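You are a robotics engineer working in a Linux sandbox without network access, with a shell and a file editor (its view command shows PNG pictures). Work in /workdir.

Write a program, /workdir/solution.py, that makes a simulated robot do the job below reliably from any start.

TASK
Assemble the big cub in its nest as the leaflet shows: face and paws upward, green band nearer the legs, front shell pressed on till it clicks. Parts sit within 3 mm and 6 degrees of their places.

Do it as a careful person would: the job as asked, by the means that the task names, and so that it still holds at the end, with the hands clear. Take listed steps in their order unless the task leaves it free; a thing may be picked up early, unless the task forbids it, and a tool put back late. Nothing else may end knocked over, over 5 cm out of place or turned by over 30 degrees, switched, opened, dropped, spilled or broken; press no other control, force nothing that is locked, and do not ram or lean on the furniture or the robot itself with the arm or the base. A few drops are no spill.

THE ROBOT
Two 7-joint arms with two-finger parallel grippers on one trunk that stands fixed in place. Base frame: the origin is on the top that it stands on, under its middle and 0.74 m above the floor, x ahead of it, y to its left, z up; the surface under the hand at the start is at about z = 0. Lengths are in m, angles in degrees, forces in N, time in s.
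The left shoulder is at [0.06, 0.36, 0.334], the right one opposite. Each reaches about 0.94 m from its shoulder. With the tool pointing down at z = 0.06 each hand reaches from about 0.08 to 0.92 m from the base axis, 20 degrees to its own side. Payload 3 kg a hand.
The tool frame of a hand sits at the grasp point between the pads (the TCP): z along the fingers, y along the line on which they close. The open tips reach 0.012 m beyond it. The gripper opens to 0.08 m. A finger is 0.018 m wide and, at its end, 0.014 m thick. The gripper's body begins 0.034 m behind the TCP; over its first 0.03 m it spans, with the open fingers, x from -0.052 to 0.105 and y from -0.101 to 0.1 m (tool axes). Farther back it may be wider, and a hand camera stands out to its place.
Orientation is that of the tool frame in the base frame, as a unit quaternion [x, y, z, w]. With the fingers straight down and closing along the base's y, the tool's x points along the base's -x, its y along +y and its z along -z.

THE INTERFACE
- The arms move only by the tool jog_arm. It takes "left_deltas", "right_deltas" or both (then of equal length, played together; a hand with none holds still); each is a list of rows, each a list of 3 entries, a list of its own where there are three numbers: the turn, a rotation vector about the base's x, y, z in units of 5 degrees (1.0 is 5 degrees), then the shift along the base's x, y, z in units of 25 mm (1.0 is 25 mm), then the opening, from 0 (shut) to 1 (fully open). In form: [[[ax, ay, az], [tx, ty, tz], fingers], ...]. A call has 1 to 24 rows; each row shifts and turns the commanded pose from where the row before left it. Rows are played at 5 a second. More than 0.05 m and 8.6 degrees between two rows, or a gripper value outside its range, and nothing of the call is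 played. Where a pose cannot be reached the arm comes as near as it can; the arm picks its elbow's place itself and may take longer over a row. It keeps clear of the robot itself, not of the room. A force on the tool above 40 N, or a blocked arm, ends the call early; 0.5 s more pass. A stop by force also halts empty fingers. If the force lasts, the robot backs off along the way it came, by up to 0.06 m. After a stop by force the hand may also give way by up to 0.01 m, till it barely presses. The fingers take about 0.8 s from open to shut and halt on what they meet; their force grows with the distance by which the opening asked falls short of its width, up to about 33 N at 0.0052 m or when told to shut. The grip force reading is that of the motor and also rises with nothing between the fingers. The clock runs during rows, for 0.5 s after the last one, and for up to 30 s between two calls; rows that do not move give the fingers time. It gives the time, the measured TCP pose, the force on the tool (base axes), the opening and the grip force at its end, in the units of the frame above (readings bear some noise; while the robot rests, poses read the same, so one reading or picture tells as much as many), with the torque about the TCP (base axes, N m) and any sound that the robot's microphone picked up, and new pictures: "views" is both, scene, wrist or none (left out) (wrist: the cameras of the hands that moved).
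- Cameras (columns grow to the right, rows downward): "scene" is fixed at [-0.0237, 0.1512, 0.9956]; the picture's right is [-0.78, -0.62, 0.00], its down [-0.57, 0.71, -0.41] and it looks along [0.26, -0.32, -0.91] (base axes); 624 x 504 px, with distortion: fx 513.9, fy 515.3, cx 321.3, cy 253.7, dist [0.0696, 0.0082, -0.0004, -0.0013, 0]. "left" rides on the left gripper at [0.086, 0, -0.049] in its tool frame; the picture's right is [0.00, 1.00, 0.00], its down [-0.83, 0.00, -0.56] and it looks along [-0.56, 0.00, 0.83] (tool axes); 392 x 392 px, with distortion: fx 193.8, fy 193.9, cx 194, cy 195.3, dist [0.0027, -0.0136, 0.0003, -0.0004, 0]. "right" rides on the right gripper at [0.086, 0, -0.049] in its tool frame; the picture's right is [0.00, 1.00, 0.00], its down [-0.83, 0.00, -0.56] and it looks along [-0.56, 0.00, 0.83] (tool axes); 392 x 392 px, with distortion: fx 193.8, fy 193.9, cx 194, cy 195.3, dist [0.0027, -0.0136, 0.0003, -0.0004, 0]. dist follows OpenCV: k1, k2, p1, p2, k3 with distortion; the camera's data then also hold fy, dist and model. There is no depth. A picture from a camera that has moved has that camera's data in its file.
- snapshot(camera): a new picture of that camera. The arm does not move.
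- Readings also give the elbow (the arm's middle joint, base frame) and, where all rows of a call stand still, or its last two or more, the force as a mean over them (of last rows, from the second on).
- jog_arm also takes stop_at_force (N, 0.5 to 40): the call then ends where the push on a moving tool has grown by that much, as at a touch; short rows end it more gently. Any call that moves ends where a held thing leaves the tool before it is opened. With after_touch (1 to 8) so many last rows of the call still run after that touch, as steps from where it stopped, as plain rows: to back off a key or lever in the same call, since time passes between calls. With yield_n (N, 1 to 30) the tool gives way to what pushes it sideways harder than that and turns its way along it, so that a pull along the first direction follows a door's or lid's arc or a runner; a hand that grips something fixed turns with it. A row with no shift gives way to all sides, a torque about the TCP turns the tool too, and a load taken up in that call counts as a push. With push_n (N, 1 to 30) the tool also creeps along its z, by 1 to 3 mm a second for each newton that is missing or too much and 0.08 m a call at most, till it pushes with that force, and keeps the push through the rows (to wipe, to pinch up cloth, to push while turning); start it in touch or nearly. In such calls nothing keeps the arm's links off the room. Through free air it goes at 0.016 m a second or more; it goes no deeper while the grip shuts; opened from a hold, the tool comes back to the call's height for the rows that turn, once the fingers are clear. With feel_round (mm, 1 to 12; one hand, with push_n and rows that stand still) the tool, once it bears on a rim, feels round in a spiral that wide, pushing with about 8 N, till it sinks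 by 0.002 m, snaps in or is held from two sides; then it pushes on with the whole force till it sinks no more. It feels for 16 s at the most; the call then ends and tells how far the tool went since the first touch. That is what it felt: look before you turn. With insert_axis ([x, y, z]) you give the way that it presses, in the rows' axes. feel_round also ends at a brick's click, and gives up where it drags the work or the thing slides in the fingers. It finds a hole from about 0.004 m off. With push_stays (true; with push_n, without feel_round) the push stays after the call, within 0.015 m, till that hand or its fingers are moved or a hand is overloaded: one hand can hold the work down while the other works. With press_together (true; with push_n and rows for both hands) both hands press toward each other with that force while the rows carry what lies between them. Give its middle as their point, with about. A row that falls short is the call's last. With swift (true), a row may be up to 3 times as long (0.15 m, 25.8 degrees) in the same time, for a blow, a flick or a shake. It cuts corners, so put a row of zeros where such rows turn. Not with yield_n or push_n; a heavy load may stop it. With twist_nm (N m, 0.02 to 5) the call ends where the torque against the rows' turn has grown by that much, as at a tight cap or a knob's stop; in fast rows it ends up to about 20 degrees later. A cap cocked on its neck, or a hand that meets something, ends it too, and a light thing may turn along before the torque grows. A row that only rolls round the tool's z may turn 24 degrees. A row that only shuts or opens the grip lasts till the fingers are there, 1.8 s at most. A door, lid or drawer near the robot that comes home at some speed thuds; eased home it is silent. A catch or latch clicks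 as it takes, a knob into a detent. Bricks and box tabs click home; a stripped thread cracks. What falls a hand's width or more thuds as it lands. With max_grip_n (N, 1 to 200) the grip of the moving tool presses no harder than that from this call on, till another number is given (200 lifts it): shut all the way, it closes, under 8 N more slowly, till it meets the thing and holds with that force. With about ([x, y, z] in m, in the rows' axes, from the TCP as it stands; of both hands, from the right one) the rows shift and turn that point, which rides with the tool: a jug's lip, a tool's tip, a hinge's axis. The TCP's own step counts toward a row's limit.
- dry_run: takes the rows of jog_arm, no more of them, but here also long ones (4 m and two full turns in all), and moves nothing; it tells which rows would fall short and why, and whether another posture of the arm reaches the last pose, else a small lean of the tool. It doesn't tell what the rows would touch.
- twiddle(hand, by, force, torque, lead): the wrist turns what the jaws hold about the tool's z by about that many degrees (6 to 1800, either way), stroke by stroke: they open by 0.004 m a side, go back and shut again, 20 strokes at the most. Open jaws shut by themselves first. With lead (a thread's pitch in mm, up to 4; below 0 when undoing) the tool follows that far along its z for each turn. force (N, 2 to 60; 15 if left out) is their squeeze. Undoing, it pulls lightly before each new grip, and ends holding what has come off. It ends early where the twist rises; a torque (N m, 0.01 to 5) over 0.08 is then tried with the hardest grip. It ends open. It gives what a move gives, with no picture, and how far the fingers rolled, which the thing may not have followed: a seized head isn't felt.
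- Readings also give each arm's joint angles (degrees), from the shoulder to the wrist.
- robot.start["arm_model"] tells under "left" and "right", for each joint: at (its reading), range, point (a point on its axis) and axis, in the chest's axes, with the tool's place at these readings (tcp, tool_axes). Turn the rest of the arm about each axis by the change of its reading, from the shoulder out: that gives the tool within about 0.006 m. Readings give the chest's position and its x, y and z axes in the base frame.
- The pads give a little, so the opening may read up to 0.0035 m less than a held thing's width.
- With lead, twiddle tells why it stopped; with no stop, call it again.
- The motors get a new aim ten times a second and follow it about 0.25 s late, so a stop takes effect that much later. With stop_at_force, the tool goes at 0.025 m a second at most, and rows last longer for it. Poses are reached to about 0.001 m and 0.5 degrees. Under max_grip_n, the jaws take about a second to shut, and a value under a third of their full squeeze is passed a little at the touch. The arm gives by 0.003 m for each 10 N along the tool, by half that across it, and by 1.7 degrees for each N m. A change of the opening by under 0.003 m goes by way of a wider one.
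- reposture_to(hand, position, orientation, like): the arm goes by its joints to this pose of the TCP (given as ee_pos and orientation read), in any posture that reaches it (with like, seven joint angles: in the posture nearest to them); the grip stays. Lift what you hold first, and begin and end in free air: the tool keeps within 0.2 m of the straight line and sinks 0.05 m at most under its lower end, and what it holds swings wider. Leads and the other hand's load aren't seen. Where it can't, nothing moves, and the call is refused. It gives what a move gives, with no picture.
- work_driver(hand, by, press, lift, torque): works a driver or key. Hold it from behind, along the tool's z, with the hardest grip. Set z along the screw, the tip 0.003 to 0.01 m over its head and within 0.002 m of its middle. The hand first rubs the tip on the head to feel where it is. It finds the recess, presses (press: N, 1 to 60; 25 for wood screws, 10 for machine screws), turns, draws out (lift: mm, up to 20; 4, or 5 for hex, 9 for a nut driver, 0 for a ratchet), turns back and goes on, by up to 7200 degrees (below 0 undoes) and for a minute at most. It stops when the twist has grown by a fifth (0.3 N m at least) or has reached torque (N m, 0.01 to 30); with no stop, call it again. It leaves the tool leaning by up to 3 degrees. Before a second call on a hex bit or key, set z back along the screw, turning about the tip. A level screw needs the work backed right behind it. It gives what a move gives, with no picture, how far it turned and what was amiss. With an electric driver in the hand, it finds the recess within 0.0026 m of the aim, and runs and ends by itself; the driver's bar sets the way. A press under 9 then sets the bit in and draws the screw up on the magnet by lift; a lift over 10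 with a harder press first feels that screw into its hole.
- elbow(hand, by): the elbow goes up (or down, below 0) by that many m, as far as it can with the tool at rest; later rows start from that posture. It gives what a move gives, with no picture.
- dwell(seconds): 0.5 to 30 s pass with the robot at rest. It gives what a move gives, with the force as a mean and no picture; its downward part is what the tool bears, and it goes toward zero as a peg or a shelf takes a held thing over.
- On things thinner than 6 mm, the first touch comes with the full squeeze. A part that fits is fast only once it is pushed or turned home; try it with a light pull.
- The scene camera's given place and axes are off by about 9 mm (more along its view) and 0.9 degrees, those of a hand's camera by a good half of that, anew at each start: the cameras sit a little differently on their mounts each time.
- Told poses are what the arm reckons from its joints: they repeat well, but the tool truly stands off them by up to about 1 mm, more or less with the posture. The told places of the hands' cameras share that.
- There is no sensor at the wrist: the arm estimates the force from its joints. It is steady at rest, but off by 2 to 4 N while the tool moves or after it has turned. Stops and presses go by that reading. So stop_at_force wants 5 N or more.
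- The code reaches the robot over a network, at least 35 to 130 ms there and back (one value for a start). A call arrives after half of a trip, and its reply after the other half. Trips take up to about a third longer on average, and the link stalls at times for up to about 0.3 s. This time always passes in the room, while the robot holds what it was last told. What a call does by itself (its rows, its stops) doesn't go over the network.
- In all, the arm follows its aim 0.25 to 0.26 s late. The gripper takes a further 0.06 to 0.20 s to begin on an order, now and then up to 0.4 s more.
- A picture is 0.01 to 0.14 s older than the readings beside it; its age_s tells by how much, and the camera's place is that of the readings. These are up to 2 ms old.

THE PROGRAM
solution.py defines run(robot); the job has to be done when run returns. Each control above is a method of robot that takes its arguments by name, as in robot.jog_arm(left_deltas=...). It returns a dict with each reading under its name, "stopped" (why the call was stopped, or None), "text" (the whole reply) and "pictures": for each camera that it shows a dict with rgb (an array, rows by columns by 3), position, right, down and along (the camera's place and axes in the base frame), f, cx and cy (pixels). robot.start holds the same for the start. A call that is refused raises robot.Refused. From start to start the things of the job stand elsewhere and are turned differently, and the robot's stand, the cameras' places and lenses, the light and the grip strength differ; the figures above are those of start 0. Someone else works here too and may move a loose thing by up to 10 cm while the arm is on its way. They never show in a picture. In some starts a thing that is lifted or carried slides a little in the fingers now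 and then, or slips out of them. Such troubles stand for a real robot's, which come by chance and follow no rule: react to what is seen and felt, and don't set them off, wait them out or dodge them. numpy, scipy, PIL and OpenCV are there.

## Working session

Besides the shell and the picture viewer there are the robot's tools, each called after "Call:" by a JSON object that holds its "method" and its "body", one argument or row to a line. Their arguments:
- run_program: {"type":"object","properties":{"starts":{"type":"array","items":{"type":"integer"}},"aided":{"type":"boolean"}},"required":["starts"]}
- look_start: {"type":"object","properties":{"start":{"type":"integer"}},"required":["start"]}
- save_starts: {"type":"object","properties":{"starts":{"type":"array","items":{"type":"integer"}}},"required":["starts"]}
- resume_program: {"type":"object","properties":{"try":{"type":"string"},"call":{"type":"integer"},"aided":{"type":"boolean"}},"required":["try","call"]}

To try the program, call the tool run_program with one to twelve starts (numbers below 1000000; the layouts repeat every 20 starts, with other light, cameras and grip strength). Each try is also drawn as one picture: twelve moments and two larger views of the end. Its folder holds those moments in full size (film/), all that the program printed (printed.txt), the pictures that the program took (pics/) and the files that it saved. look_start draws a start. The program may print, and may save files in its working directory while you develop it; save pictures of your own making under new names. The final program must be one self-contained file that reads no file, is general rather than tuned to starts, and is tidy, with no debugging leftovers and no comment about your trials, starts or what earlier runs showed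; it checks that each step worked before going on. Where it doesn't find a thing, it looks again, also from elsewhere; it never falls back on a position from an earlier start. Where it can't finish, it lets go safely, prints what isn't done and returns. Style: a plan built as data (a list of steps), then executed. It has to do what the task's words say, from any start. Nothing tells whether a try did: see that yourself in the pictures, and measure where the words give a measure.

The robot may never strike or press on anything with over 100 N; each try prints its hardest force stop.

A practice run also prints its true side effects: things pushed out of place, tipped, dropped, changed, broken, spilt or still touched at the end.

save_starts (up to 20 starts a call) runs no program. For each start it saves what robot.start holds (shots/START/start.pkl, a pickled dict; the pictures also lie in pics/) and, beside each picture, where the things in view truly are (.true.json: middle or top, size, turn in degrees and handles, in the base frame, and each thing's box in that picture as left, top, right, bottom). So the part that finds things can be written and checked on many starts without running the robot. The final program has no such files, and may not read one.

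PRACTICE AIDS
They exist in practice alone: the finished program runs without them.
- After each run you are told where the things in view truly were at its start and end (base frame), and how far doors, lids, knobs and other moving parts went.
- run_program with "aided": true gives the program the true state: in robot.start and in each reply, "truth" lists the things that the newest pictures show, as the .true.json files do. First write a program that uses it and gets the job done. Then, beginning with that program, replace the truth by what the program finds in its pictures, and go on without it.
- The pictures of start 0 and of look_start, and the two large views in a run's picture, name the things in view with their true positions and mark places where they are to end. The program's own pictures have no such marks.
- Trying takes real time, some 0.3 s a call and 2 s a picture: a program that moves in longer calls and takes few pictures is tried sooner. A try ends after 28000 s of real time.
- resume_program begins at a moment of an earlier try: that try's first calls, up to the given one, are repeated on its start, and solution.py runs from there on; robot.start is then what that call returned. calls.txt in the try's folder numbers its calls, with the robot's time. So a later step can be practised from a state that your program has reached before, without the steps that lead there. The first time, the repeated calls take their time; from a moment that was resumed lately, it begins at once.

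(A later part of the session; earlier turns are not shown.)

```bash
cd /workdir; sed -n 28,92p dev/kin.py; cat dev/hands.py
```

```text
    """Signed distance of points from a cylinder that stands on the origin."""
    side, above = np.hypot(points[..., 0], points[..., 1]) - radius, points[..., 2] - top
    return np.hypot(np.maximum(side, 0), np.maximum(above, 0)) + np.minimum(np.maximum(side, above), 0)


def mast_gap(points):
    return np.minimum.reduce([post_gap(points, 0.05, 0.07), post_gap(points, 0.02, 2.0),
                              box_gap(points, (-0.09, -0.028, 0.07), (0.072, 0.028, 0.111))])


def ball_gaps(a, ra, b, rb):
    """The least gap between two sets of balls, for each leading index."""
    d = (a * a).sum(-1)[..., :, None] + (b * b).sum(-1)[..., None, :] - 2 * a @ np.swapaxes(b, -1, -2)
    return (np.sqrt(np.maximum(d, 0)) - ra[:, None] - rb).min((-1, -2))


class Linkage:
    """One arm's kinematics. Postures are arrays of seven joint angles in degrees, many at a time."""

    def __init__(self, start, side):
        model = start["arm_model"][side]
        chest = pose(np.array(start["chest axes"]).T, start["chest position"])
        self.at, self.limits = np.array(model["at"]), np.array(model["range"]) + (3, -3)
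        self.pivots, self.axes = apply(chest, model["point"]), np.array(model["axis"]) @ chest[:3, :3].T
        self.axes /= np.linalg.norm(self.axes, axis=1, keepdims=True)
        self.tool_at = pose(Rotation.from_quat(start[side + "_orientation"]).as_matrix(), start[side + "_ee_pos"])
        self.cross = np.cross(np.eye(3), self.axes[:, None])
        shoulder, upper, elbow, wrist, flange = self.pivots[[0, 2, 3, 4, 6]]
        across, up = self.axes[[1, 3, 5]], np.array([0, 0, 1.0])
        fore = self.axes[4] * np.sign(self.axes[4] @ (wrist - elbow))
        foot = shoulder * (1, 1, 0)
        balls = [(0, foot + d, r) for d, r in (((0, 0, 0.04), 0.076), ((-0.05, 0, 0.02), 0.088),
                                                ((-0.09, 0, 0.02), 0.07), ((0, 0, 0.12), 0.064))]
        balls += [(1, shoulder - up * d, 0.06) for d in (0.14, 0.07)]
        balls += [(1, shoulder + across[0] * d, 0.06) for d in (-0.07, 0, 0.07)]
        balls += [(2, shoulder + (upper - shoulder) * k, 0.06) for k in (0.25, 0.45, 0.65)]
        balls += [(3, (shoulder + 5 * upper + 6 * elbow) / 12, 0.06)]
        balls += [(3, elbow + across[1] * d, 0.058) for d in (-0.055, 0, 0.055)]
        balls += [(5, wrist - fore * d + across[2] * e, r) for d, e, r in (
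            (0.31, 0, 0.06), (0.24, 0, 0.058), (0.18, 0.045, 0.048), (0.12, 0.08, 0.036), (0.06, 0.09, 0.038),
            (0, 0.078, 0.052), (0, 0.01, 0.054))]
        balls += [(6, flange - self.tool_at[:3, 2] * d, 0.048) for d in (0.09, 0.14)]
        balls += [(7, apply(self.tool_at, b[:3]), b[3]) for b in HAND_BALLS]
        self.link, self.balls, self.radii = (np.array(v) for v in zip(*balls))
        self.foot = np.c_[self.balls, self.radii][self.link == 0]

    def frames(self, postures):
        """How each link has moved from its place at the start."""
        a = np.radians(np.atleast_2d(postures) - self.at)[..., None, None]
        steps = np.tile(np.eye(4), (len(a), 7, 1, 1))
        steps[..., :3, :3] += np.sin(a) * self.cross + (1 - np.cos(a)) * (self.cross @ self.cross)
        steps[..., :3, 3] = self.pivots - (steps[..., :3, :3] @ self.pivots[..., None])[..., 0]
        out = np.tile(np.eye(4), (len(a), 8, 1, 1))
        for i in range(7):
            out[:, i + 1] = out[:, i] @ steps[:, i]
        return out

    def tool(self, postures):
        return self.frames(postures)[:, 7] @ self.tool_at

    def body(self, postures):
        """The tool's poses and the centres of the balls that cover the arm."""
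        frames = self.frames(postures)
        own = frames[:, self.link]
        return frames[:, 7] @ self.tool_at, (own[..., :3, :3] @ self.balls[..., None])[..., 0] + own[..., :3, 3]
from room import *


# ---------------------------------------------------------------- the hands

def white_balance(rgb):
    """Gains that give the table its usual colour."""
    gains = np.ones(3)
    for _ in range(2):
        r, g, b = np.moveaxis(rgb * gains, 2, 0)
        table = (b > 1.25 * r) & (g > 30)
        gains = COLOURS[TABLE] / np.median(rgb[table], 0) if table.any() else gains
    return gains.astype(np.float32)


class Look(Picture):
    """A picture from a hand's camera, with what the hand itself hides in it."""

    def __init__(self, data, hand):
        super().__init__(data)
        self.hand, self.tool = hand, self.told @ inv(MOUNT)
        self.fingers = [(finger_shape(hand.read("opening")), self.tool)]
        if hand.balance is None:
            hand.balance = white_balance(self.rgb)
        self.rgb *= hand.balance

    @property
    def eye(self):
        return self.told @ self.hand.correction

    def read_at(self, image, points):
        """An image's values where points of the room show in it; 0 beyond its border."""
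        pixels = np.rint(self.project(apply(inv(self.eye), points))).astype(int)
        x, y = np.moveaxis(np.clip(pixels, -1, self.size) + 1, -1, 0)
        return np.pad(image, 1)[y, x]

    def point_at(self, pixel, height):
        ray = self.eye[:3, :3] @ self.rays(pixel)
        return self.eye[:3, 3] + ray * (height - self.eye[2, 3]) / min(ray[2], -1e-3)

    def paints(self, items=()):
        """The colour that each pixel has if only the fingers and these shapes are on the table."""
        items = [(shape, inv(self.eye) @ place) for shape, place in [*items, *self.fingers]]
        return Drawing(self, items, (np.zeros(2), self.size - 1), 1).paint


NO_LOAD = np.zeros((0, 3))


class Hand:
    """One arm: where it is, where it may go, and its moves."""

    CLEAR = 0.008  # the room that a moving hand leaves round itself

    def __init__(self, robot, side, readings, room):
        self.robot, self.side, self.readings, self.room = robot, side, readings, room
        self.linkage = Linkage(robot.start, side)
        self.other = None
        self.aim, self.opening = self.tool, FULL_OPENING  # as last ordered
        self.correction = np.eye(4)  # from the camera's told pose to its true one
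        self.balance = None
        self.heard = ""  # all sounds since this was last cleared
        self.load = NO_LOAD  # points of what it holds, in the tool frame
        self.rng = np.random.default_rng(0)
        self.home = shift(0.3, 0.36 if side == "left" else -0.36, 0.5) @ DOWN
        self.home_posture = self.linkage.solve(self.home, [0, -55, 0, 140, 0, 95, 0])[0][0]

    def read(self, name):
        return np.array(self.readings[f"{self.side}_{name}"])

    @property
    def tool(self):
        return pose(Rotation.from_quat(self.read("orientation")).as_matrix(), self.read("ee_pos"))

    @property
    def posture(self):
        return self.read("joint angles")

    def call(self, control, **arguments):
        try:
            reply = getattr(self.robot, control)(**arguments)
        except self.robot.Refused as refusal:
            raise Trouble(f"the robot refused {control}: {refusal}") from refusal
        self.readings.update(reply)
        self.heard += str(reply.get("heard") or "")
        return reply

    def look(self):
        return Look(self.call("snapshot", camera=self.side)["pictures"][self.side], self)

    # -- where it may go

    def tool_slack(self, gap, tools, opening, load, margin):
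        """How much more room than they need the hand, the fingers and the load have at these tool poses."""
        fingers = np.concatenate([FINGER_BALLS * (1, side, 1, 1) + (0, side * opening / 2, 0, 0) for side in (1, -1)])
        small = np.concatenate([fingers, np.c_[load, 0 * load[:, 0]]])
        centres, palm = apply(tools, small[:, :3]), apply(tools, HAND_BALLS[:, :3])
        feet = np.concatenate([self.linkage.foot, self.other.linkage.foot])
        whole, radii = np.concatenate([centres, palm], 1), np.r_[small[:, 3], HAND_BALLS[:, 3]]
        return np.minimum.reduce([gap(centres, small[:, 3]) - margin, gap(palm, HAND_BALLS[:, 3]) - 0.005,
                                  (mast_gap(whole) - radii).min(1),
                                  ball_gaps(whole, radii, feet[:, :3], feet[:, 3]) - FOOT_ROOM])

    def arm_slack(self, gap, postures, other_posture):
        """The same for the arm's links, and the tool's poses."""
        tools, balls = self.linkage.body(postures)
        links = (self.linkage.link >= 2) & (self.linkage.link < 7)
        return np.minimum(gap(balls[:, links], self.linkage.radii[links]) - 0.012,
                          self.linkage.own_gap(balls, self.other.linkage, other_posture)), tools

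    def follow(self, gap, chains, seeds):
        """For chains of tool poses, each begun near its seed: the first posture, its cost and the least slack."""
        kin, cost, least, first = self.linkage, 0, 1, None
        for k in range(chains.shape[1]):
            found, reached = kin.solve(chains[:, k], seeds, 12 if k else 25)
            slack = np.where(reached, self.arm_slack(gap, found, self.other.home_posture)[0], -1)
            spare = np.minimum(found - kin.limits[:, 0], kin.limits[:, 1] - found)
            own = 1500 * np.maximum(0.045 - slack, 0) + 2 * np.maximum((10, 10, 10, 6, 10, 10, 12) - spare, 0).sum(1)
            own += np.maximum(np.abs(found - seeds).max(1) - 20, 0) if k else 0
            cost, least = cost + own / chains.shape[1], np.minimum(least, slack)
            seeds, first = found, found if first is None else first
        return first, cost + 0.2 * np.abs(first[:, [2, 4]]).sum(1) + 0.01 * np.abs(first - self.posture).sum(1), least

    def postures_for(self, chains):
        """For each chain of tool poses the best posture to begin it in, and its cost (infinite where none will do)."""
        chains, tries, kin, gap = np.array(chains), 24, self.linkage, self.room.survey()
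        reach = chains[:, 0, :2, 3] - kin.pivots[0, :2]
        seeds = np.tile([0.0, 10, 0, 150, 0, 25, 0], (len(chains), tries, 1))
        seeds[..., 2] = np.r_[0, 0, self.rng.uniform(-80, 80, tries - 2)]
        seeds[..., 0] = np.degrees(np.arctan2(reach[:, 1:], reach[:, :1])) * kin.axes[0, 2] - seeds[..., 2]
        seeds[..., 4] = np.r_[[0] * 14, self.rng.uniform(-160, 160, tries - 14)]
        seeds[..., 6] = np.tile([-130, 40], tries // 2)
        rows = np.arange(len(chains))[:, None]
        for scatter in (20, 8, 0):
            first, cost, least = self.follow(gap, np.repeat(chains, tries, 0), seeds.reshape(-1, 7))
            first, cost = first.reshape(-1, tries, 7), (cost + 1000 * (least <= 0)).reshape(-1, tries)
            best = np.argsort(cost, 1)[:, :4]
            seeds = np.tile(first[rows, best], (1, tries // 4, 1))
            seeds[:, 4:] += self.rng.normal(0, scatter, seeds[:, 4:].shape)
        return seeds[:, 0], np.where(cost.min(1) < 1000, cost.min(1), np.inf)

    # -- moves

    def route(self, gap, goal):
        """The postures to stop in on a clear way to the given one: with room to spare, or else a tighter way."""
        opening = float(self.read("opening"))
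        for spare, ease in ((0.02, 0.06), (0.005, 0.2)):
            def slack(postures):
                links, tools = self.arm_slack(gap, postures, self.other.posture)
                return np.minimum(links - spare, self.tool_slack(gap, tools, opening, self.load, self.CLEAR))

            route = find_route(self.linkage, slack, self.posture, goal, ease, len(self.load) > 0, self.rng)
            if route is not None:
                return [stop for a, b in zip(route, route[1:])
                        for stop in np.linspace(a, b, int((np.abs(b - a) / ([45] * 6 + [200])).max()) + 2)[1:]]
        raise Trouble(f"found no clear route for the {self.side} arm")

    def reposture(self, gap, aim, posture):
        """One leg of a route. If the robot won't go it by its joints, the tool is jogged along the same way."""
        try:
            stopped = self.call("reposture_to", hand=self.side, position=aim[:3, 3].tolist(), like=posture.tolist(),
                                orientation=Rotation.from_matrix(aim[:3, :3]).as_quat().tolist())["stopped"]
        except Trouble:
            way = [*self.linkage.tool(between(self.posture, posture, 0.05))[1:-1], aim]
            stopped = any(self.glide(tool, step=0.02) or self.arm_slack(gap, self.posture, self.other.posture)[0] < -0.01
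                          for tool in way)
        self.aim = self.tool if stopped else aim
        if stopped:
            raise Trouble(f"the {self.side} arm was stopped on its route")

    def travel(self, aim, posture):
        """Goes through free air, by a planned route, to a tool pose in about the given posture."""
        gap = self.room.survey(floor=0.03)
        for _ in range(4):
            stops = self.route(gap, posture)
            for stop, tool in zip(stops, [*self.linkage.tool(stops)[:-1], aim]):
                self.reposture(gap, tool, stop)
                astray = np.abs(self.posture - stop).max() > 12
                if tool is aim and not (astray and self.arm_slack(gap, self.posture, self.other.posture)[0] < 0.005):
                    return
                if astray:
                    break
        raise Trouble(f"the {self.side} arm does not keep to its route")

    def go(self, aims, extra_costs=0):
        """Travels to the cheapest of some tool poses that it can get to."""
        aims, gap = np.array(aims), self.room.survey()
        free = self.tool_slack(gap, aims, self.opening, self.load, self.CLEAR) > 0
        if free.any():
            postures, costs = self.postures_for(aims[free, None])
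            costs = costs + np.broadcast_to(extra_costs, free.shape)[free]
            for best in np.argsort(costs)[:min(3, np.isfinite(costs).sum())]:
                try:
                    return self.travel(aims[free][best], postures[best])
                except Trouble as trouble:
                    print(trouble)
        raise Trouble(f"the {self.side} hand could not get where it should")

    @property
    def parked(self):
        return np.linalg.norm(self.tool[:3, 3] - self.home[:3, 3]) < 0.07

    def park(self):
        if not self.parked:
            self.go([shift(x, 0, z) @ self.home for x, z in ((0, 0), (-0.02, 0.04), (0.03, -0.04))], (0, 50, 50))

    def gaze(self, eye, target, opening=0.0):
        """A picture taken from one point towards another."""
        along = np.subtract(target, eye) / np.linalg.norm(np.subtract(target, eye))
        right = np.cross((1, 0, 0), along)
        right /= np.linalg.norm(right)
        camera = pose(np.stack([right, np.cross(along, right), along], 1), eye)
        rolls = np.array([0, 25, -25, 55, -55, 90, -90, 135, -135, 180])
        self.other.park()
        if opening != self.opening:
            self.glide(opening=opening)
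        self.go([camera @ turn("z", roll) @ inv(MOUNT) for roll in rolls], 0.5 * np.abs(rolls))
        self.glide()
        return self.look()

    def rows(self, aim, step):
        offset = aim[:3, 3] - self.aim[:3, 3]
        spin = Rotation.from_matrix(aim[:3, :3] @ self.aim[:3, :3].T).as_rotvec(degrees=True)
        count = min(int(max(np.linalg.norm(offset) / step, np.linalg.norm(spin) / 6)) + 1, 20)
        return [[(spin / 5 / count).tolist(), (offset / 0.025 / count).tolist(), self.opening / FULL_OPENING]] * count

    def glide(self, aim=None, opening=None, step=0.015, rest=0, **options):
        """A short straight move, then some rows at rest. Tells whether it was stopped or fell short."""
        aim = self.aim if aim is None else aim
        self.opening = self.opening if opening is None else float(min(opening, FULL_OPENING))
        rows = self.rows(aim, step) + self.rows(self.aim, step) * rest
        reply = self.call("jog_arm", **{f"{self.side}_deltas": rows}, views="none", **options)
        stopped = bool(reply["stopped"]) or "out of reach" in reply["text"]
        self.aim = self.tool if stopped else aim
        return stopped

    def bear_down(self, top, depths):
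        """Goes down from a pose step by step, and gives after each step the force that the tool has met."""
        idle = self.read("ft_force")[2]
        for depth in depths:
            self.glide(shift(z=-depth) @ top, step=0.004, rest=2)
            yield self.read("ft_force")[2] - idle
```

```bash
cd /workdir; cat dev/see.py dev/find.py
```

```text
from hands import *


# ---------------------------------------------------------------- fitting shapes to pictures

TRUST = np.ones((OTHER + 1, OTHER + 1))  # how much an edge between two colours counts
for pair, trust in (((BORE, TABLE), 0), ((BORE, PLATE), 0), ((BORE, MARK), 0), ((PLATE, TABLE), 0), ((CREAM, MARK), 0),
                    ((RIM, MARK), 0), ((RIM, CREAM), 0.3), ((PURPLE, CREAM), 0.3), ((PURPLE, TABLE), 0.3),
                    ((CREAM, SHADE), 0.4), ((TAN, SHADE), 0)):
    TRUST[pair] = TRUST[pair[::-1]] = trust
JITTER = np.diag([0.15 * MM] * 3 + [0.0007] * 3 + [0.08]) ** 2  # of one picture: shift, turn and bloom (pixels)


def spreads(along, across, up, roll, pitch, yaw):
    """How far a guess may be off in its own frame, given in mm and degrees."""
    return np.r_[np.array([along, across, up]) * MM, np.radians([roll, pitch, yaw])]


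def compare(look, shape, place, others, reach):
    """Normal equations for the twist, in the camera's frame, that lays a shape's outline on the picture's edges.

    Also gives how much of the outline is to be seen and how much of it lies on an edge, in pixels."""
    view = inv(look.eye)
    items = [(s, view @ m) for s, m in [(shape, place), *others, *look.fingers]]
    edge = Drawing(look, items, look.window(apply(items[0][1], shape.points), 8), 3).outline([0], 1.5)
    trust = TRUST[edge["inner"], edge["outer"]] * ramp(edge["place"][:, 2], 0.055, 0.075)
    if not trust.any():
        return np.zeros((6, 6)), np.zeros(6), np.zeros(2)
    at, inner, outer, normal = (edge[k][trust > 0] for k in ("place", "inner", "outer", "normal"))
    offset, strength = find_edges(look, look.project(at), normal, inner, outer, reach)
    bloom = np.sign(COLOURS[inner].sum(1) - COLOURS[outer].sum(1))
    normal = normal * look.focal
    slope = np.c_[normal, -(normal * at[:, :2]).sum(1) / at[:, 2]] / at[:, 2:]
    jacobian, error, trust = np.c_[slope, np.cross(at, slope), bloom], offset - 0.12 * bloom, trust[trust > 0]
    weight = trust * np.clip(strength / 15, 0, 1) / (1 + (error / (0.2 * reach)) ** 2) / 0.36
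    normals = jacobian.T @ (jacobian * weight[:, None])
    soften = inv(np.eye(7) + normals @ JITTER)
    return ((soften @ normals)[:6, :6], (soften @ jacobian.T @ (weight * error))[:6],
            np.array([trust.sum(), trust @ ((np.abs(error) < 0.8) & (strength > 4))]))


class Fit:
    """The pose in which a shape best explains a picture, or a list of pictures.

    The guess's spread, and the nudge with which the search begins, are taken about a frame of the shape."""

    def __init__(self, looks, shape, guess, spread, others=(), reach=3.0, about=np.eye(4), nudge=np.eye(4)):
        scaled = carried(inv(about)) / np.asarray(spread)[:, None]
        self.place, prior = guess @ about @ nudge @ inv(about), scaled.T @ scaled
        for reach in np.geomspace(reach, 1.5, int(2.5 + 2.5 * np.log(reach))):
            normals, pull, counts = prior, -prior @ untwist(inv(guess) @ self.place), 0
            for look in looks if isinstance(looks, list) else [looks]:
                a, b, count = compare(look, shape, self.place, others, reach)
                carry = carried(inv(look.eye) @ self.place)
                normals, pull, counts = normals + carry.T @ a @ carry, pull + carry.T @ b, counts + count
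            self.place = self.place @ twist(np.linalg.solve(normals, pull))
        self.seen, self.match = counts[0], counts[1] / (counts[0] + 10)


def best_fit(enough, fits):
    """The first of some fits whose match is good enough, or else the best."""
    best = None
    for fit in fits:
        best = fit if best is None or fit.match > best.match + 0.04 else best
        if best.match > enough:
            break
    return best


def calibrate(hand, sightings):
    """From pictures of the nest, each with the pose fitted to it: how the hand's camera truly sits, and the nest."""
    views = [(look, inv(look.eye) @ place, *compare(look, NEST, place, (), 1.5)[:2])
             for look, place in sightings]
    prior = np.diag(np.r_[spreads(5, 5, 12, 0.7, 0.7, 0.7), spreads(50, 50, 0.01, 0.01, 0.01, 20)] ** -2.0)
    guess = nest = level(sightings[-1][1])
    for _ in range(4):
        normals, pull = prior.copy(), -prior @ np.r_[untwist(hand.correction), untwist(inv(guess) @ nest)]
        for look, fitted, a, b in views:
            expected = inv(look.eye) @ nest
            carry = np.c_[-np.eye(6), carried(expected)]
            normals += carry.T @ a @ carry
            pull += carry.T @ (b + a @ untwist(fitted @ inv(expected)))
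        step = np.linalg.solve(normals, pull)
        hand.correction, nest = hand.correction @ twist(step[:6]), nest @ twist(step[6:])
    return nest
from see import *


# ---------------------------------------------------------------- finding things in pictures

def widen(image, pixels):
    return cv2.dilate(image.astype(np.float32), np.ones((2 * pixels + 1,) * 2))


def hues(look):
    """For each pixel: how warm, how green and how bright it is."""
    r, g, b = np.moveaxis(np.maximum(cv2.GaussianBlur(look.rgb, (0, 0), 0.6), 0) + 3, 2, 0)
    return (r - b) / (r + b), (2 * g - r - b) / (2 * g + r + b), (r + g + b) / 3


def find_leaflet(looks):
    """The middle of the leaflet's lower edge, as a pose; None if there is no such edge."""
    maps = []
    for look in looks:
        warm, _, bright = hues(look)
        paper = ramp(warm, -0.15, -0.05) * ramp(bright, 70, 100)
        maps.append((paper - ramp(warm, -0.12, -0.2)) * (look.paints() == TABLE))
    along, up = np.linspace(-0.2, 0.2, 21), np.linspace(0.01, 0.12, 6)
    best, grids = np.array([0.42, 0.03, 0]), ((0.2, 0.3, 24), (0.02, 0.03, 3))
    for span, margins in zip(grids, ((0.012,), (0.003, 0.006))):
        pairs = [[(0, y, m * side) for y in along] + [(0, e * (0.21 - m * side), z) for e in (1, -1) for z in up]
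                 for side in (1, -1) for m in margins]
        points = apply(turn("y", LEAFLET_LEAN), np.concatenate(pairs))
        tries = best + np.mgrid[-1:1:41j, -1:1:31j, -1:1:13j].reshape(3, -1).T * span
        seen = apply(np.array([turn("z", yaw) for yaw in tries[:13, 2]]), points) + (tries[::13] * (1, 1, 0))[:, None, None]
        score = sum(look.read_at(m, seen.reshape(-1, 3)).reshape(len(tries), 2, -1).mean(2) @ (1, -1)
                    for look, m in zip(looks, maps))
        best = tries[score.argmax()]
    return flat(*best) if score.max() > 0.25 * len(looks) else None


def find_nest(look):
    """The nest as one picture shows it, by the marks on its top; None if it doesn't."""
    cell, half = 0.003, 150
    grid = np.dstack([*(np.mgrid[-half:half, -half:half] * cell), np.full((2 * half, 2 * half), NEST_TOP * MM)])
    plate = np.mgrid[-24:31, -25:26].transpose(1, 2, 0) * cell / MM
    marks = np.any([np.linalg.norm((plate - (x, y)) @ turn("z", yaw)[:2, :2] / (a, b), axis=2) < 1
                    for x, y, a, b, yaw in MARKS], 0)
    pattern = np.where(marks, 1 / marks.sum(), -1 / (~marks).sum()).astype(np.float32)
    warm, _, bright = hues(look)
    light = ((2 * ramp(bright, 90, 150) - 1) * ramp(warm, -0.2, -0.1) * (look.paints() == TABLE)).astype(np.float32)
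    tries = []
    for yaw in range(0, 360, 6):
        frame = flat(0.25, 0, yaw)
        score = cv2.matchTemplate(look.read_at(light, apply(frame, grid)), pattern, cv2.TM_CCORR)
        i, j = np.unravel_index(score.argmax(), score.shape)
        tries.append((score[i, j], frame @ shift((i - half + 24) * cell, (j - half + 25) * cell)))
    guess = max(tries, key=lambda t: t[0])[1]
    fit = Fit(look, NEST, guess, spreads(15, 15, 20, 1, 1, 5), reach=12)
    return fit.place if fit.match > 0.75 else None


# What each colour shows: a part, green, purple and tan.
SIGNS = np.zeros((OTHER + 1, 4), np.float32)
SIGNS[[CREAM, RIM, TAN, BROWN, GREEN, PURPLE], 0] = SIGNS[GREEN, 1] = SIGNS[PURPLE, 2] = SIGNS[TAN, 3] = 1


class Part:
    """A part where it was last seen. Its doubt is about the size of a pixel there; 0 if it was seen from all round."""

    def __init__(self, kind, place, doubt=0.0):
        self.kind, self.place, self.doubt = kind, place, doubt

    @property
    def bulk(self):
        return apply(self.place, self.kind.bulk)

    @property
    def item(self):
        return self.kind.shape, self.place


def alike(part, place, distance, degrees):
    return near(part.place @ shift(*part.kind.bulk), place @ shift(*part.kind.bulk), distance, degrees)


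def lying(kind, spot, yaw, rest, doubt):
    """A part that rests on the table with its middle over a spot."""
    return Part(kind, flat(*spot[:2], yaw) @ shift(*-apply(rest, kind.bulk)[:2]) @ rest, doubt)


def nest_gap(nest, points):
    """How far points lie from the nest as seen from above; below 0 over it."""
    return box_gap(apply(inv(nest), points) * (1, 1, 0) - (0, 0, 0.5), *NEST_BOX)


class Finder:
    """Finds the parts that rest on the table in a picture. Known are the shapes and poses of all else, the nest first."""

    def __init__(self, look, known, expected=()):
        self.look, self.known, self.expected = look, known, expected
        warm, green, bright = hues(look)
        self.warm, self.paints = warm, look.paints(known)
        paints = self.paints
        cream = ramp(cv2.GaussianBlur(warm, (0, 0), 0.8), 0.055, 0.085) * ramp(bright, 40, 70)
        glare = widen(cream, 10) * ramp(bright, 100, 130) * (1 - widen(paints == MARK, 3))
        colours = [ramp(green, 0.07, 0.13) * ramp(bright, 20, 35), ramp(-green, 0.05, 0.13) * ramp(bright, 25, 45)]
        part = np.maximum.reduce([np.maximum(widen(cream, 1), glare) * ramp(warm, -0.13, 0.02), *colours])
        part = cv2.morphologyEx(part, cv2.MORPH_CLOSE, np.ones((3, 3)), iterations=2)
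        self.signs = np.dstack([part, *colours, ramp(warm, 0.16, 0.25) * part]).astype(np.float32)
        self.open = np.isin(paints, (TABLE, PLATE, MARK))
        self.riddles = []  # where there is something that no resting part explains
        self.bare = ((warm < -0.17) & (green < 0.1) & (paints == TABLE)) | (np.isin(paints, (PLATE, MARK)) & (part < 0.2))

    def parts(self):
        look, nest, found = self.look, self.known[0][1], []
        left = ((self.signs[..., 0] > 0.5) & self.open).astype(np.uint8)
        rays = look.rays(np.dstack(np.indices(left.shape)[::-1])) @ look.eye[:3, :3].T
        depth = (look.eye[2, 3] - 0.012) / np.maximum(-rays[..., 2], 1e-3)
        spots, size = look.eye[:3, 3] + rays * depth[..., None], depth / look.focal[0]
        left[(np.linalg.norm(rays, axis=2) > -2.5 * rays[..., 2]) | (np.abs(spots[..., 1]) > 0.55)] = 0
        for _ in range(60):
            girth = cv2.distanceTransform(left, cv2.DIST_L2, 5) * size
            y, x = (int(k) for k in np.unravel_index(girth.argmax(), girth.shape))
            if girth[y, x] < 0.0055:
                break
            around = cv2.circle(0 * left, (x, y), int((girth[y, x] + 0.012) / size[y, x]), 1, 2) > 0
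            cv2.circle(left, (x, y), int((girth[y, x] + 0.004) / size[y, x]), 0, -1)
            if self.bare[around].mean() < 0.3:
                continue
            on_table = nest_gap(nest, look.point_at((x, y), NEST_TOP * MM)) > 0
            part = self.identify((x, y), girth[y, x]) if on_table else None
            if part is None or nest_gap(nest, apply(part.place, part.kind.shape.sketch)).min() < -0.005:
                self.riddles.append(look.point_at((x, y), 0.02))
            else:
                found.append(part)
                covered = look.paints([part.item]) != TABLE
                self.open &= ~covered
                left[widen(covered, 2) > 0] = 0
        return found

    def identify(self, pixel, girth):
        """The part, and its pose, that best explains the patch round a pixel; None if none does."""
        look = self.look
        spot = look.point_at(pixel, 0.012)
        size = apply(inv(look.eye), spot)[2] / look.focal[0]
        slide, slant = int(0.012 / size) + 1, np.linalg.norm(spot - look.eye[:3, 3]) / (look.eye[2, 3] - spot[2])
        gains = np.pad((2 * self.signs - 1) * self.open[..., None], [(slide, slide)] * 2 + [(0, 0)])
        ways = []
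        for kind in (kind for kind in KINDS.values() if kind.girth[0] < girth < kind.girth[1]):
            scores = [self.overlay(gains, slide, lying(kind, spot, 15 * k, kind.rests[0], size))[0]
                      for k in range(24)]
            best = int(np.argmax(scores))
            ways += [(kind, 15 * k) for k in (best, max(range(best + 11, best + 14), key=lambda k: scores[k % 24]))]
        found = [self.refine(Part(old.kind, old.place, size)) for old in self.expected
                 if np.linalg.norm(look.point_at(pixel, old.bulk[2]) - old.bulk) < 0.02 + 0.012 * slant]
        score, part = 0, None
        for rests in (slice(0, 1), slice(1, None)):
            tries = [self.overlay(gains, slide, lying(kind, spot, yaw, rest, size))
                     for kind, yaw in ways for rest in kind.rests[rests]]
            found += [self.refine(self.overlay(gains, slide, part)[1]) for score, part in tries
                      if score > 0.75 * max(t[0] for t in tries)]
            score, sure, part = max(found, key=lambda t: t[0], default=(0, False, None))
            if sure:
                break
        if score > 0 and not sure:
            upright = lying(part.kind, part.bulk, yaw_of(part.place), part.kind.rests[0], size)
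            part = max((score, sure, part), self.refine(upright), key=lambda t: t[0])[2]
        return part if score > 0 else None

    def signs_of(self, part, scale):
        shape, view = part.kind.shape, inv(self.look.eye) @ part.place
        drawing = Drawing(self.look, [(shape, view)], self.look.window(apply(view, shape.sketch), 4), scale)
        return drawing.origin.astype(int), SIGNS[drawing.paint]

    def overlay(self, gains, slide, part):
        """Slides a part to where it fits the colours best, and tells how well it does."""
        (x, y), signs = self.signs_of(part, 1)
        score = cv2.matchTemplate(gains[y:y + signs.shape[0] + 2 * slide, x:x + signs.shape[1] + 2 * slide], signs,
                                  cv2.TM_CCORR)
        dy, dx = np.unravel_index(cv2.GaussianBlur(score, (0, 0), slide / 8).argmax(), score.shape)
        self.move_to(part, self.look.project(apply(inv(self.look.eye), part.bulk)) + (dx - slide, dy - slide))
        return score.max(), part

    def move_to(self, part, pixel):
        part.place = shift(*self.look.point_at(pixel, part.bulk[2]) - part.bulk) @ part.place

    def refine(self, part):
        """Lays a part's outline on the edges. Gives how much it explains (0 if it doesn't fit), if that is sure, and it."""
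        about, upright = pose(part.place[:3, :3].T, part.kind.bulk), tilt_of(part.place) < 10
        spread = spreads(4, 4, 0.4, 0.5, 0.5, 10) if upright else spreads(4, 4, 1.5, 5, 5, 10)
        for _ in range(3):
            fit = Fit(self.look, part.kind.shape, part.place, spread, self.known, np.clip(0.004 / part.doubt, 2.5, 10),
                      about)
            step = (apply(fit.place, part.kind.bulk) - part.bulk) * (1, 1, 0)
            spin = turn("z", yaw_of(fit.place @ inv(part.place)))
            part.place = shift(*part.bulk + step) @ spin @ shift(*-part.bulk) @ part.place
            if not 0.3 < fit.match < 0.8 or np.linalg.norm(step) < 0.5 * part.doubt:
                break
        self.move_to(part, self.look.project(apply(inv(self.look.eye) @ fit.place, part.kind.bulk)))
        score, most, whole, paw = self.rate(Part(part.kind, fit.place))
        part.doubt /= (whole * fit.match) ** 2 + 1e-6
        good = score > 0.7 * most and fit.match > 0.55 and whole > (0.7 if upright else 0.92)
        likely = paw * (1 if upright else 0.88)
        return score * (0.5 + fit.match) * good * likely, good and fit.match > 0.8 and likely >= 1, part

    def rate(self, part):
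        """How well a part explains the colours, the most it could, the share of it in view, and a factor for its paw."""
        (x, y), signs = self.signs_of(part, 2)
        signs = cv2.GaussianBlur(signs, (0, 0), 1.4)[::2, ::2]
        window = np.s_[y:y + signs.shape[0], x:x + signs.shape[1]]
        shown = signs * self.open[window][..., None]
        score = ((2 * self.signs[window] - signs) * shown).sum((0, 1)) @ (1, 2, 2, 1)
        paw, skin, factor = (shown[..., 3] > 0.5), (shown[..., 0] > 0.95), 1
        if part.kind is ARM and paw.sum() > 20:
            contrast = np.percentile(self.warm[window][paw], 70) - np.median(self.warm[window][skin | paw])
            factor = 0.8 + 0.3 * ramp(contrast, 0.015, 0.04)
        return score, (signs * shown).sum(), shown[..., 0].sum() / (signs[..., 0].sum() + 1e-6), factor


class Riddle:
    """What pictures of a spot from all round show beyond the known things: a part that may lie in any way."""

    def __init__(self, looks, known, spot):
        self.looks, self.known, self.rng = looks, [(s.shaded(), m) for s, m in known], np.random.default_rng(0)
        self.finders, self.clues, news, votes = [Finder(look, known) for look in looks], [], [], 0
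        grid = spot * (1, 1, 0) + np.mgrid[-22:23, -22:23, 2:14].reshape(3, -1).T * 0.004
        for finder in self.finders:
            shown, hidden = finder.signs[..., :3] > 0.5, finder.paints == OTHER
            astray = cv2.distanceTransform((~shown[..., 0] & ~hidden).astype(np.uint8), cv2.DIST_L2, 5)
            new = shown & (widen(SIGNS[finder.paints][..., :3] + hidden[..., None], 2) == 0)
            votes = votes + finder.look.read_at(new.any(2) - np.minimum(astray, 2), grid)
            news.append((finder.look, astray, new))
        self.begins = grid[votes >= max(0.6 * votes.max(), 1)]
        for look, astray, new in news:
            y, x, sign = np.nonzero(new)
            near = cKDTree(look.project(apply(inv(look.eye), self.begins))).query(np.c_[x, y])[0] < 12
            some = self.rng.permutation(np.flatnonzero(near))[:40]
            self.clues.append((look, astray, np.complex64(x + 1j * y)[some], sign[some]))

    def misfit(self, skins, signs):
        """For sets of points: how far they stray from what shows a part, and how much of the riddle they leave bare."""
        total = 0
        for look, astray, patch, sign in self.clues:
            x, y = np.moveaxis(look.project(apply(inv(look.eye), skins)), 2, 0).astype(np.float32)
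            gaps = (np.abs((x + 1j * y)[:, None] - patch[:, None]) + 10 * (1 - signs.T[sign])).min(2)
            total += 5 * ramp(cv2.remap(astray, x, y, cv2.INTER_LINEAR), 0, 8).mean(1) + ramp(gaps, 2.5, 10).sum(1) / 40
        return total

    def rough_poses(self, kind):
        """Some different poses that fit roughly, found by climbing from many random ones."""
        rng, shape = self.rng, kind.shape
        skin = thinned(shape.cloud, (5 if kind.barrel else 8) * MM)
        signs = SIGNS[shape.paint[cKDTree(shape.points[shape.faces].mean(1)).query(skin)[1]]]
        signs[:, 0], skin = 1, skin - kind.bulk
        middles = rng.choice(self.begins, 1500) + rng.normal(0, 0.004, (1500, 3))
        turns = Rotation.from_euler("ZYX", rng.uniform(-1, 1, (1500, 3)) * (180, 40, 180), degrees=True).as_matrix()
        costs = self.misfit(skin @ np.swapaxes(turns, 1, 2) + middles[:, None], signs)
        for count, step in zip(np.geomspace(300, 30, 80).astype(int), np.geomspace(1, 0.15, 80)):
            keep = np.argsort(costs)[:count]
            middles, turns, costs = middles[keep], turns[keep], costs[keep]
            moved = middles + rng.normal(0, 0.003 * step, (count, 3))
            turned = turns @ Rotation.from_rotvec(rng.normal(0, step, (count, 3)) * (0.5, 0.2, 0.2)).as_matrix()
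            tried = self.misfit(skin @ np.swapaxes(turned, 1, 2) + moved[:, None], signs)
            better = tried < costs
            middles[better], turns[better], costs[better] = moved[better], turned[better], tried[better]
        found = []
        for k in np.argsort(costs):
            part = Part(kind, pose(turns[k], middles[k]) @ shift(*-kind.bulk))
            found += [] if any(alike(part, other.place, 0.004, 20) for other in found) else [part]
        return found[:6]

    def settle(self, part):
        """Lays a part on the edges of all pictures. Gives how much it explains, whether it will do, and it."""
        kind = part.kind
        fit = Fit(self.looks, kind.shape, part.place, spreads(4, 4, 4, 20, 15, 15), self.known, 5, shift(*kind.bulk))
        part = Part(kind, fit.place)
        score, most, _, paw = np.array([finder.rate(part) for finder in self.finders]).T
        good = fit.match > 0.62 or (fit.match > 0.38 and score.sum() > max(0.6 * most.sum(), 300))
        likely = 0.85 if tilt_of(fit.place) > 120 else 1
        return likely * score @ paw + 5 * fit.seen * (2 * fit.match - 0.8), good, part

    def solve(self, kinds, guesses):
        """The part that explains it best, of these kinds or from these guesses; None if none does."""
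        guesses = guesses + [part for kind in kinds if len(self.begins) for part in self.rough_poses(kind)]
        best = [(0, False, None)]
        for flips in ([turn(axis, 180) for axis in "xyz"], [turn("x", 30), turn("x", -30), turn("z", 180)], [], []):
            best = sorted(best + [self.settle(part) for part in guesses], key=lambda t: -t[0])
            parts = [part for _, _, part in best[:2] if part]
            guesses = parts + [Part(p.kind, p.place @ shift(*p.kind.bulk) @ flip @ shift(*-p.kind.bulk))
                               for p in parts[:1] for flip in flips]
        return best[0][2] if best[0][1] else None
```

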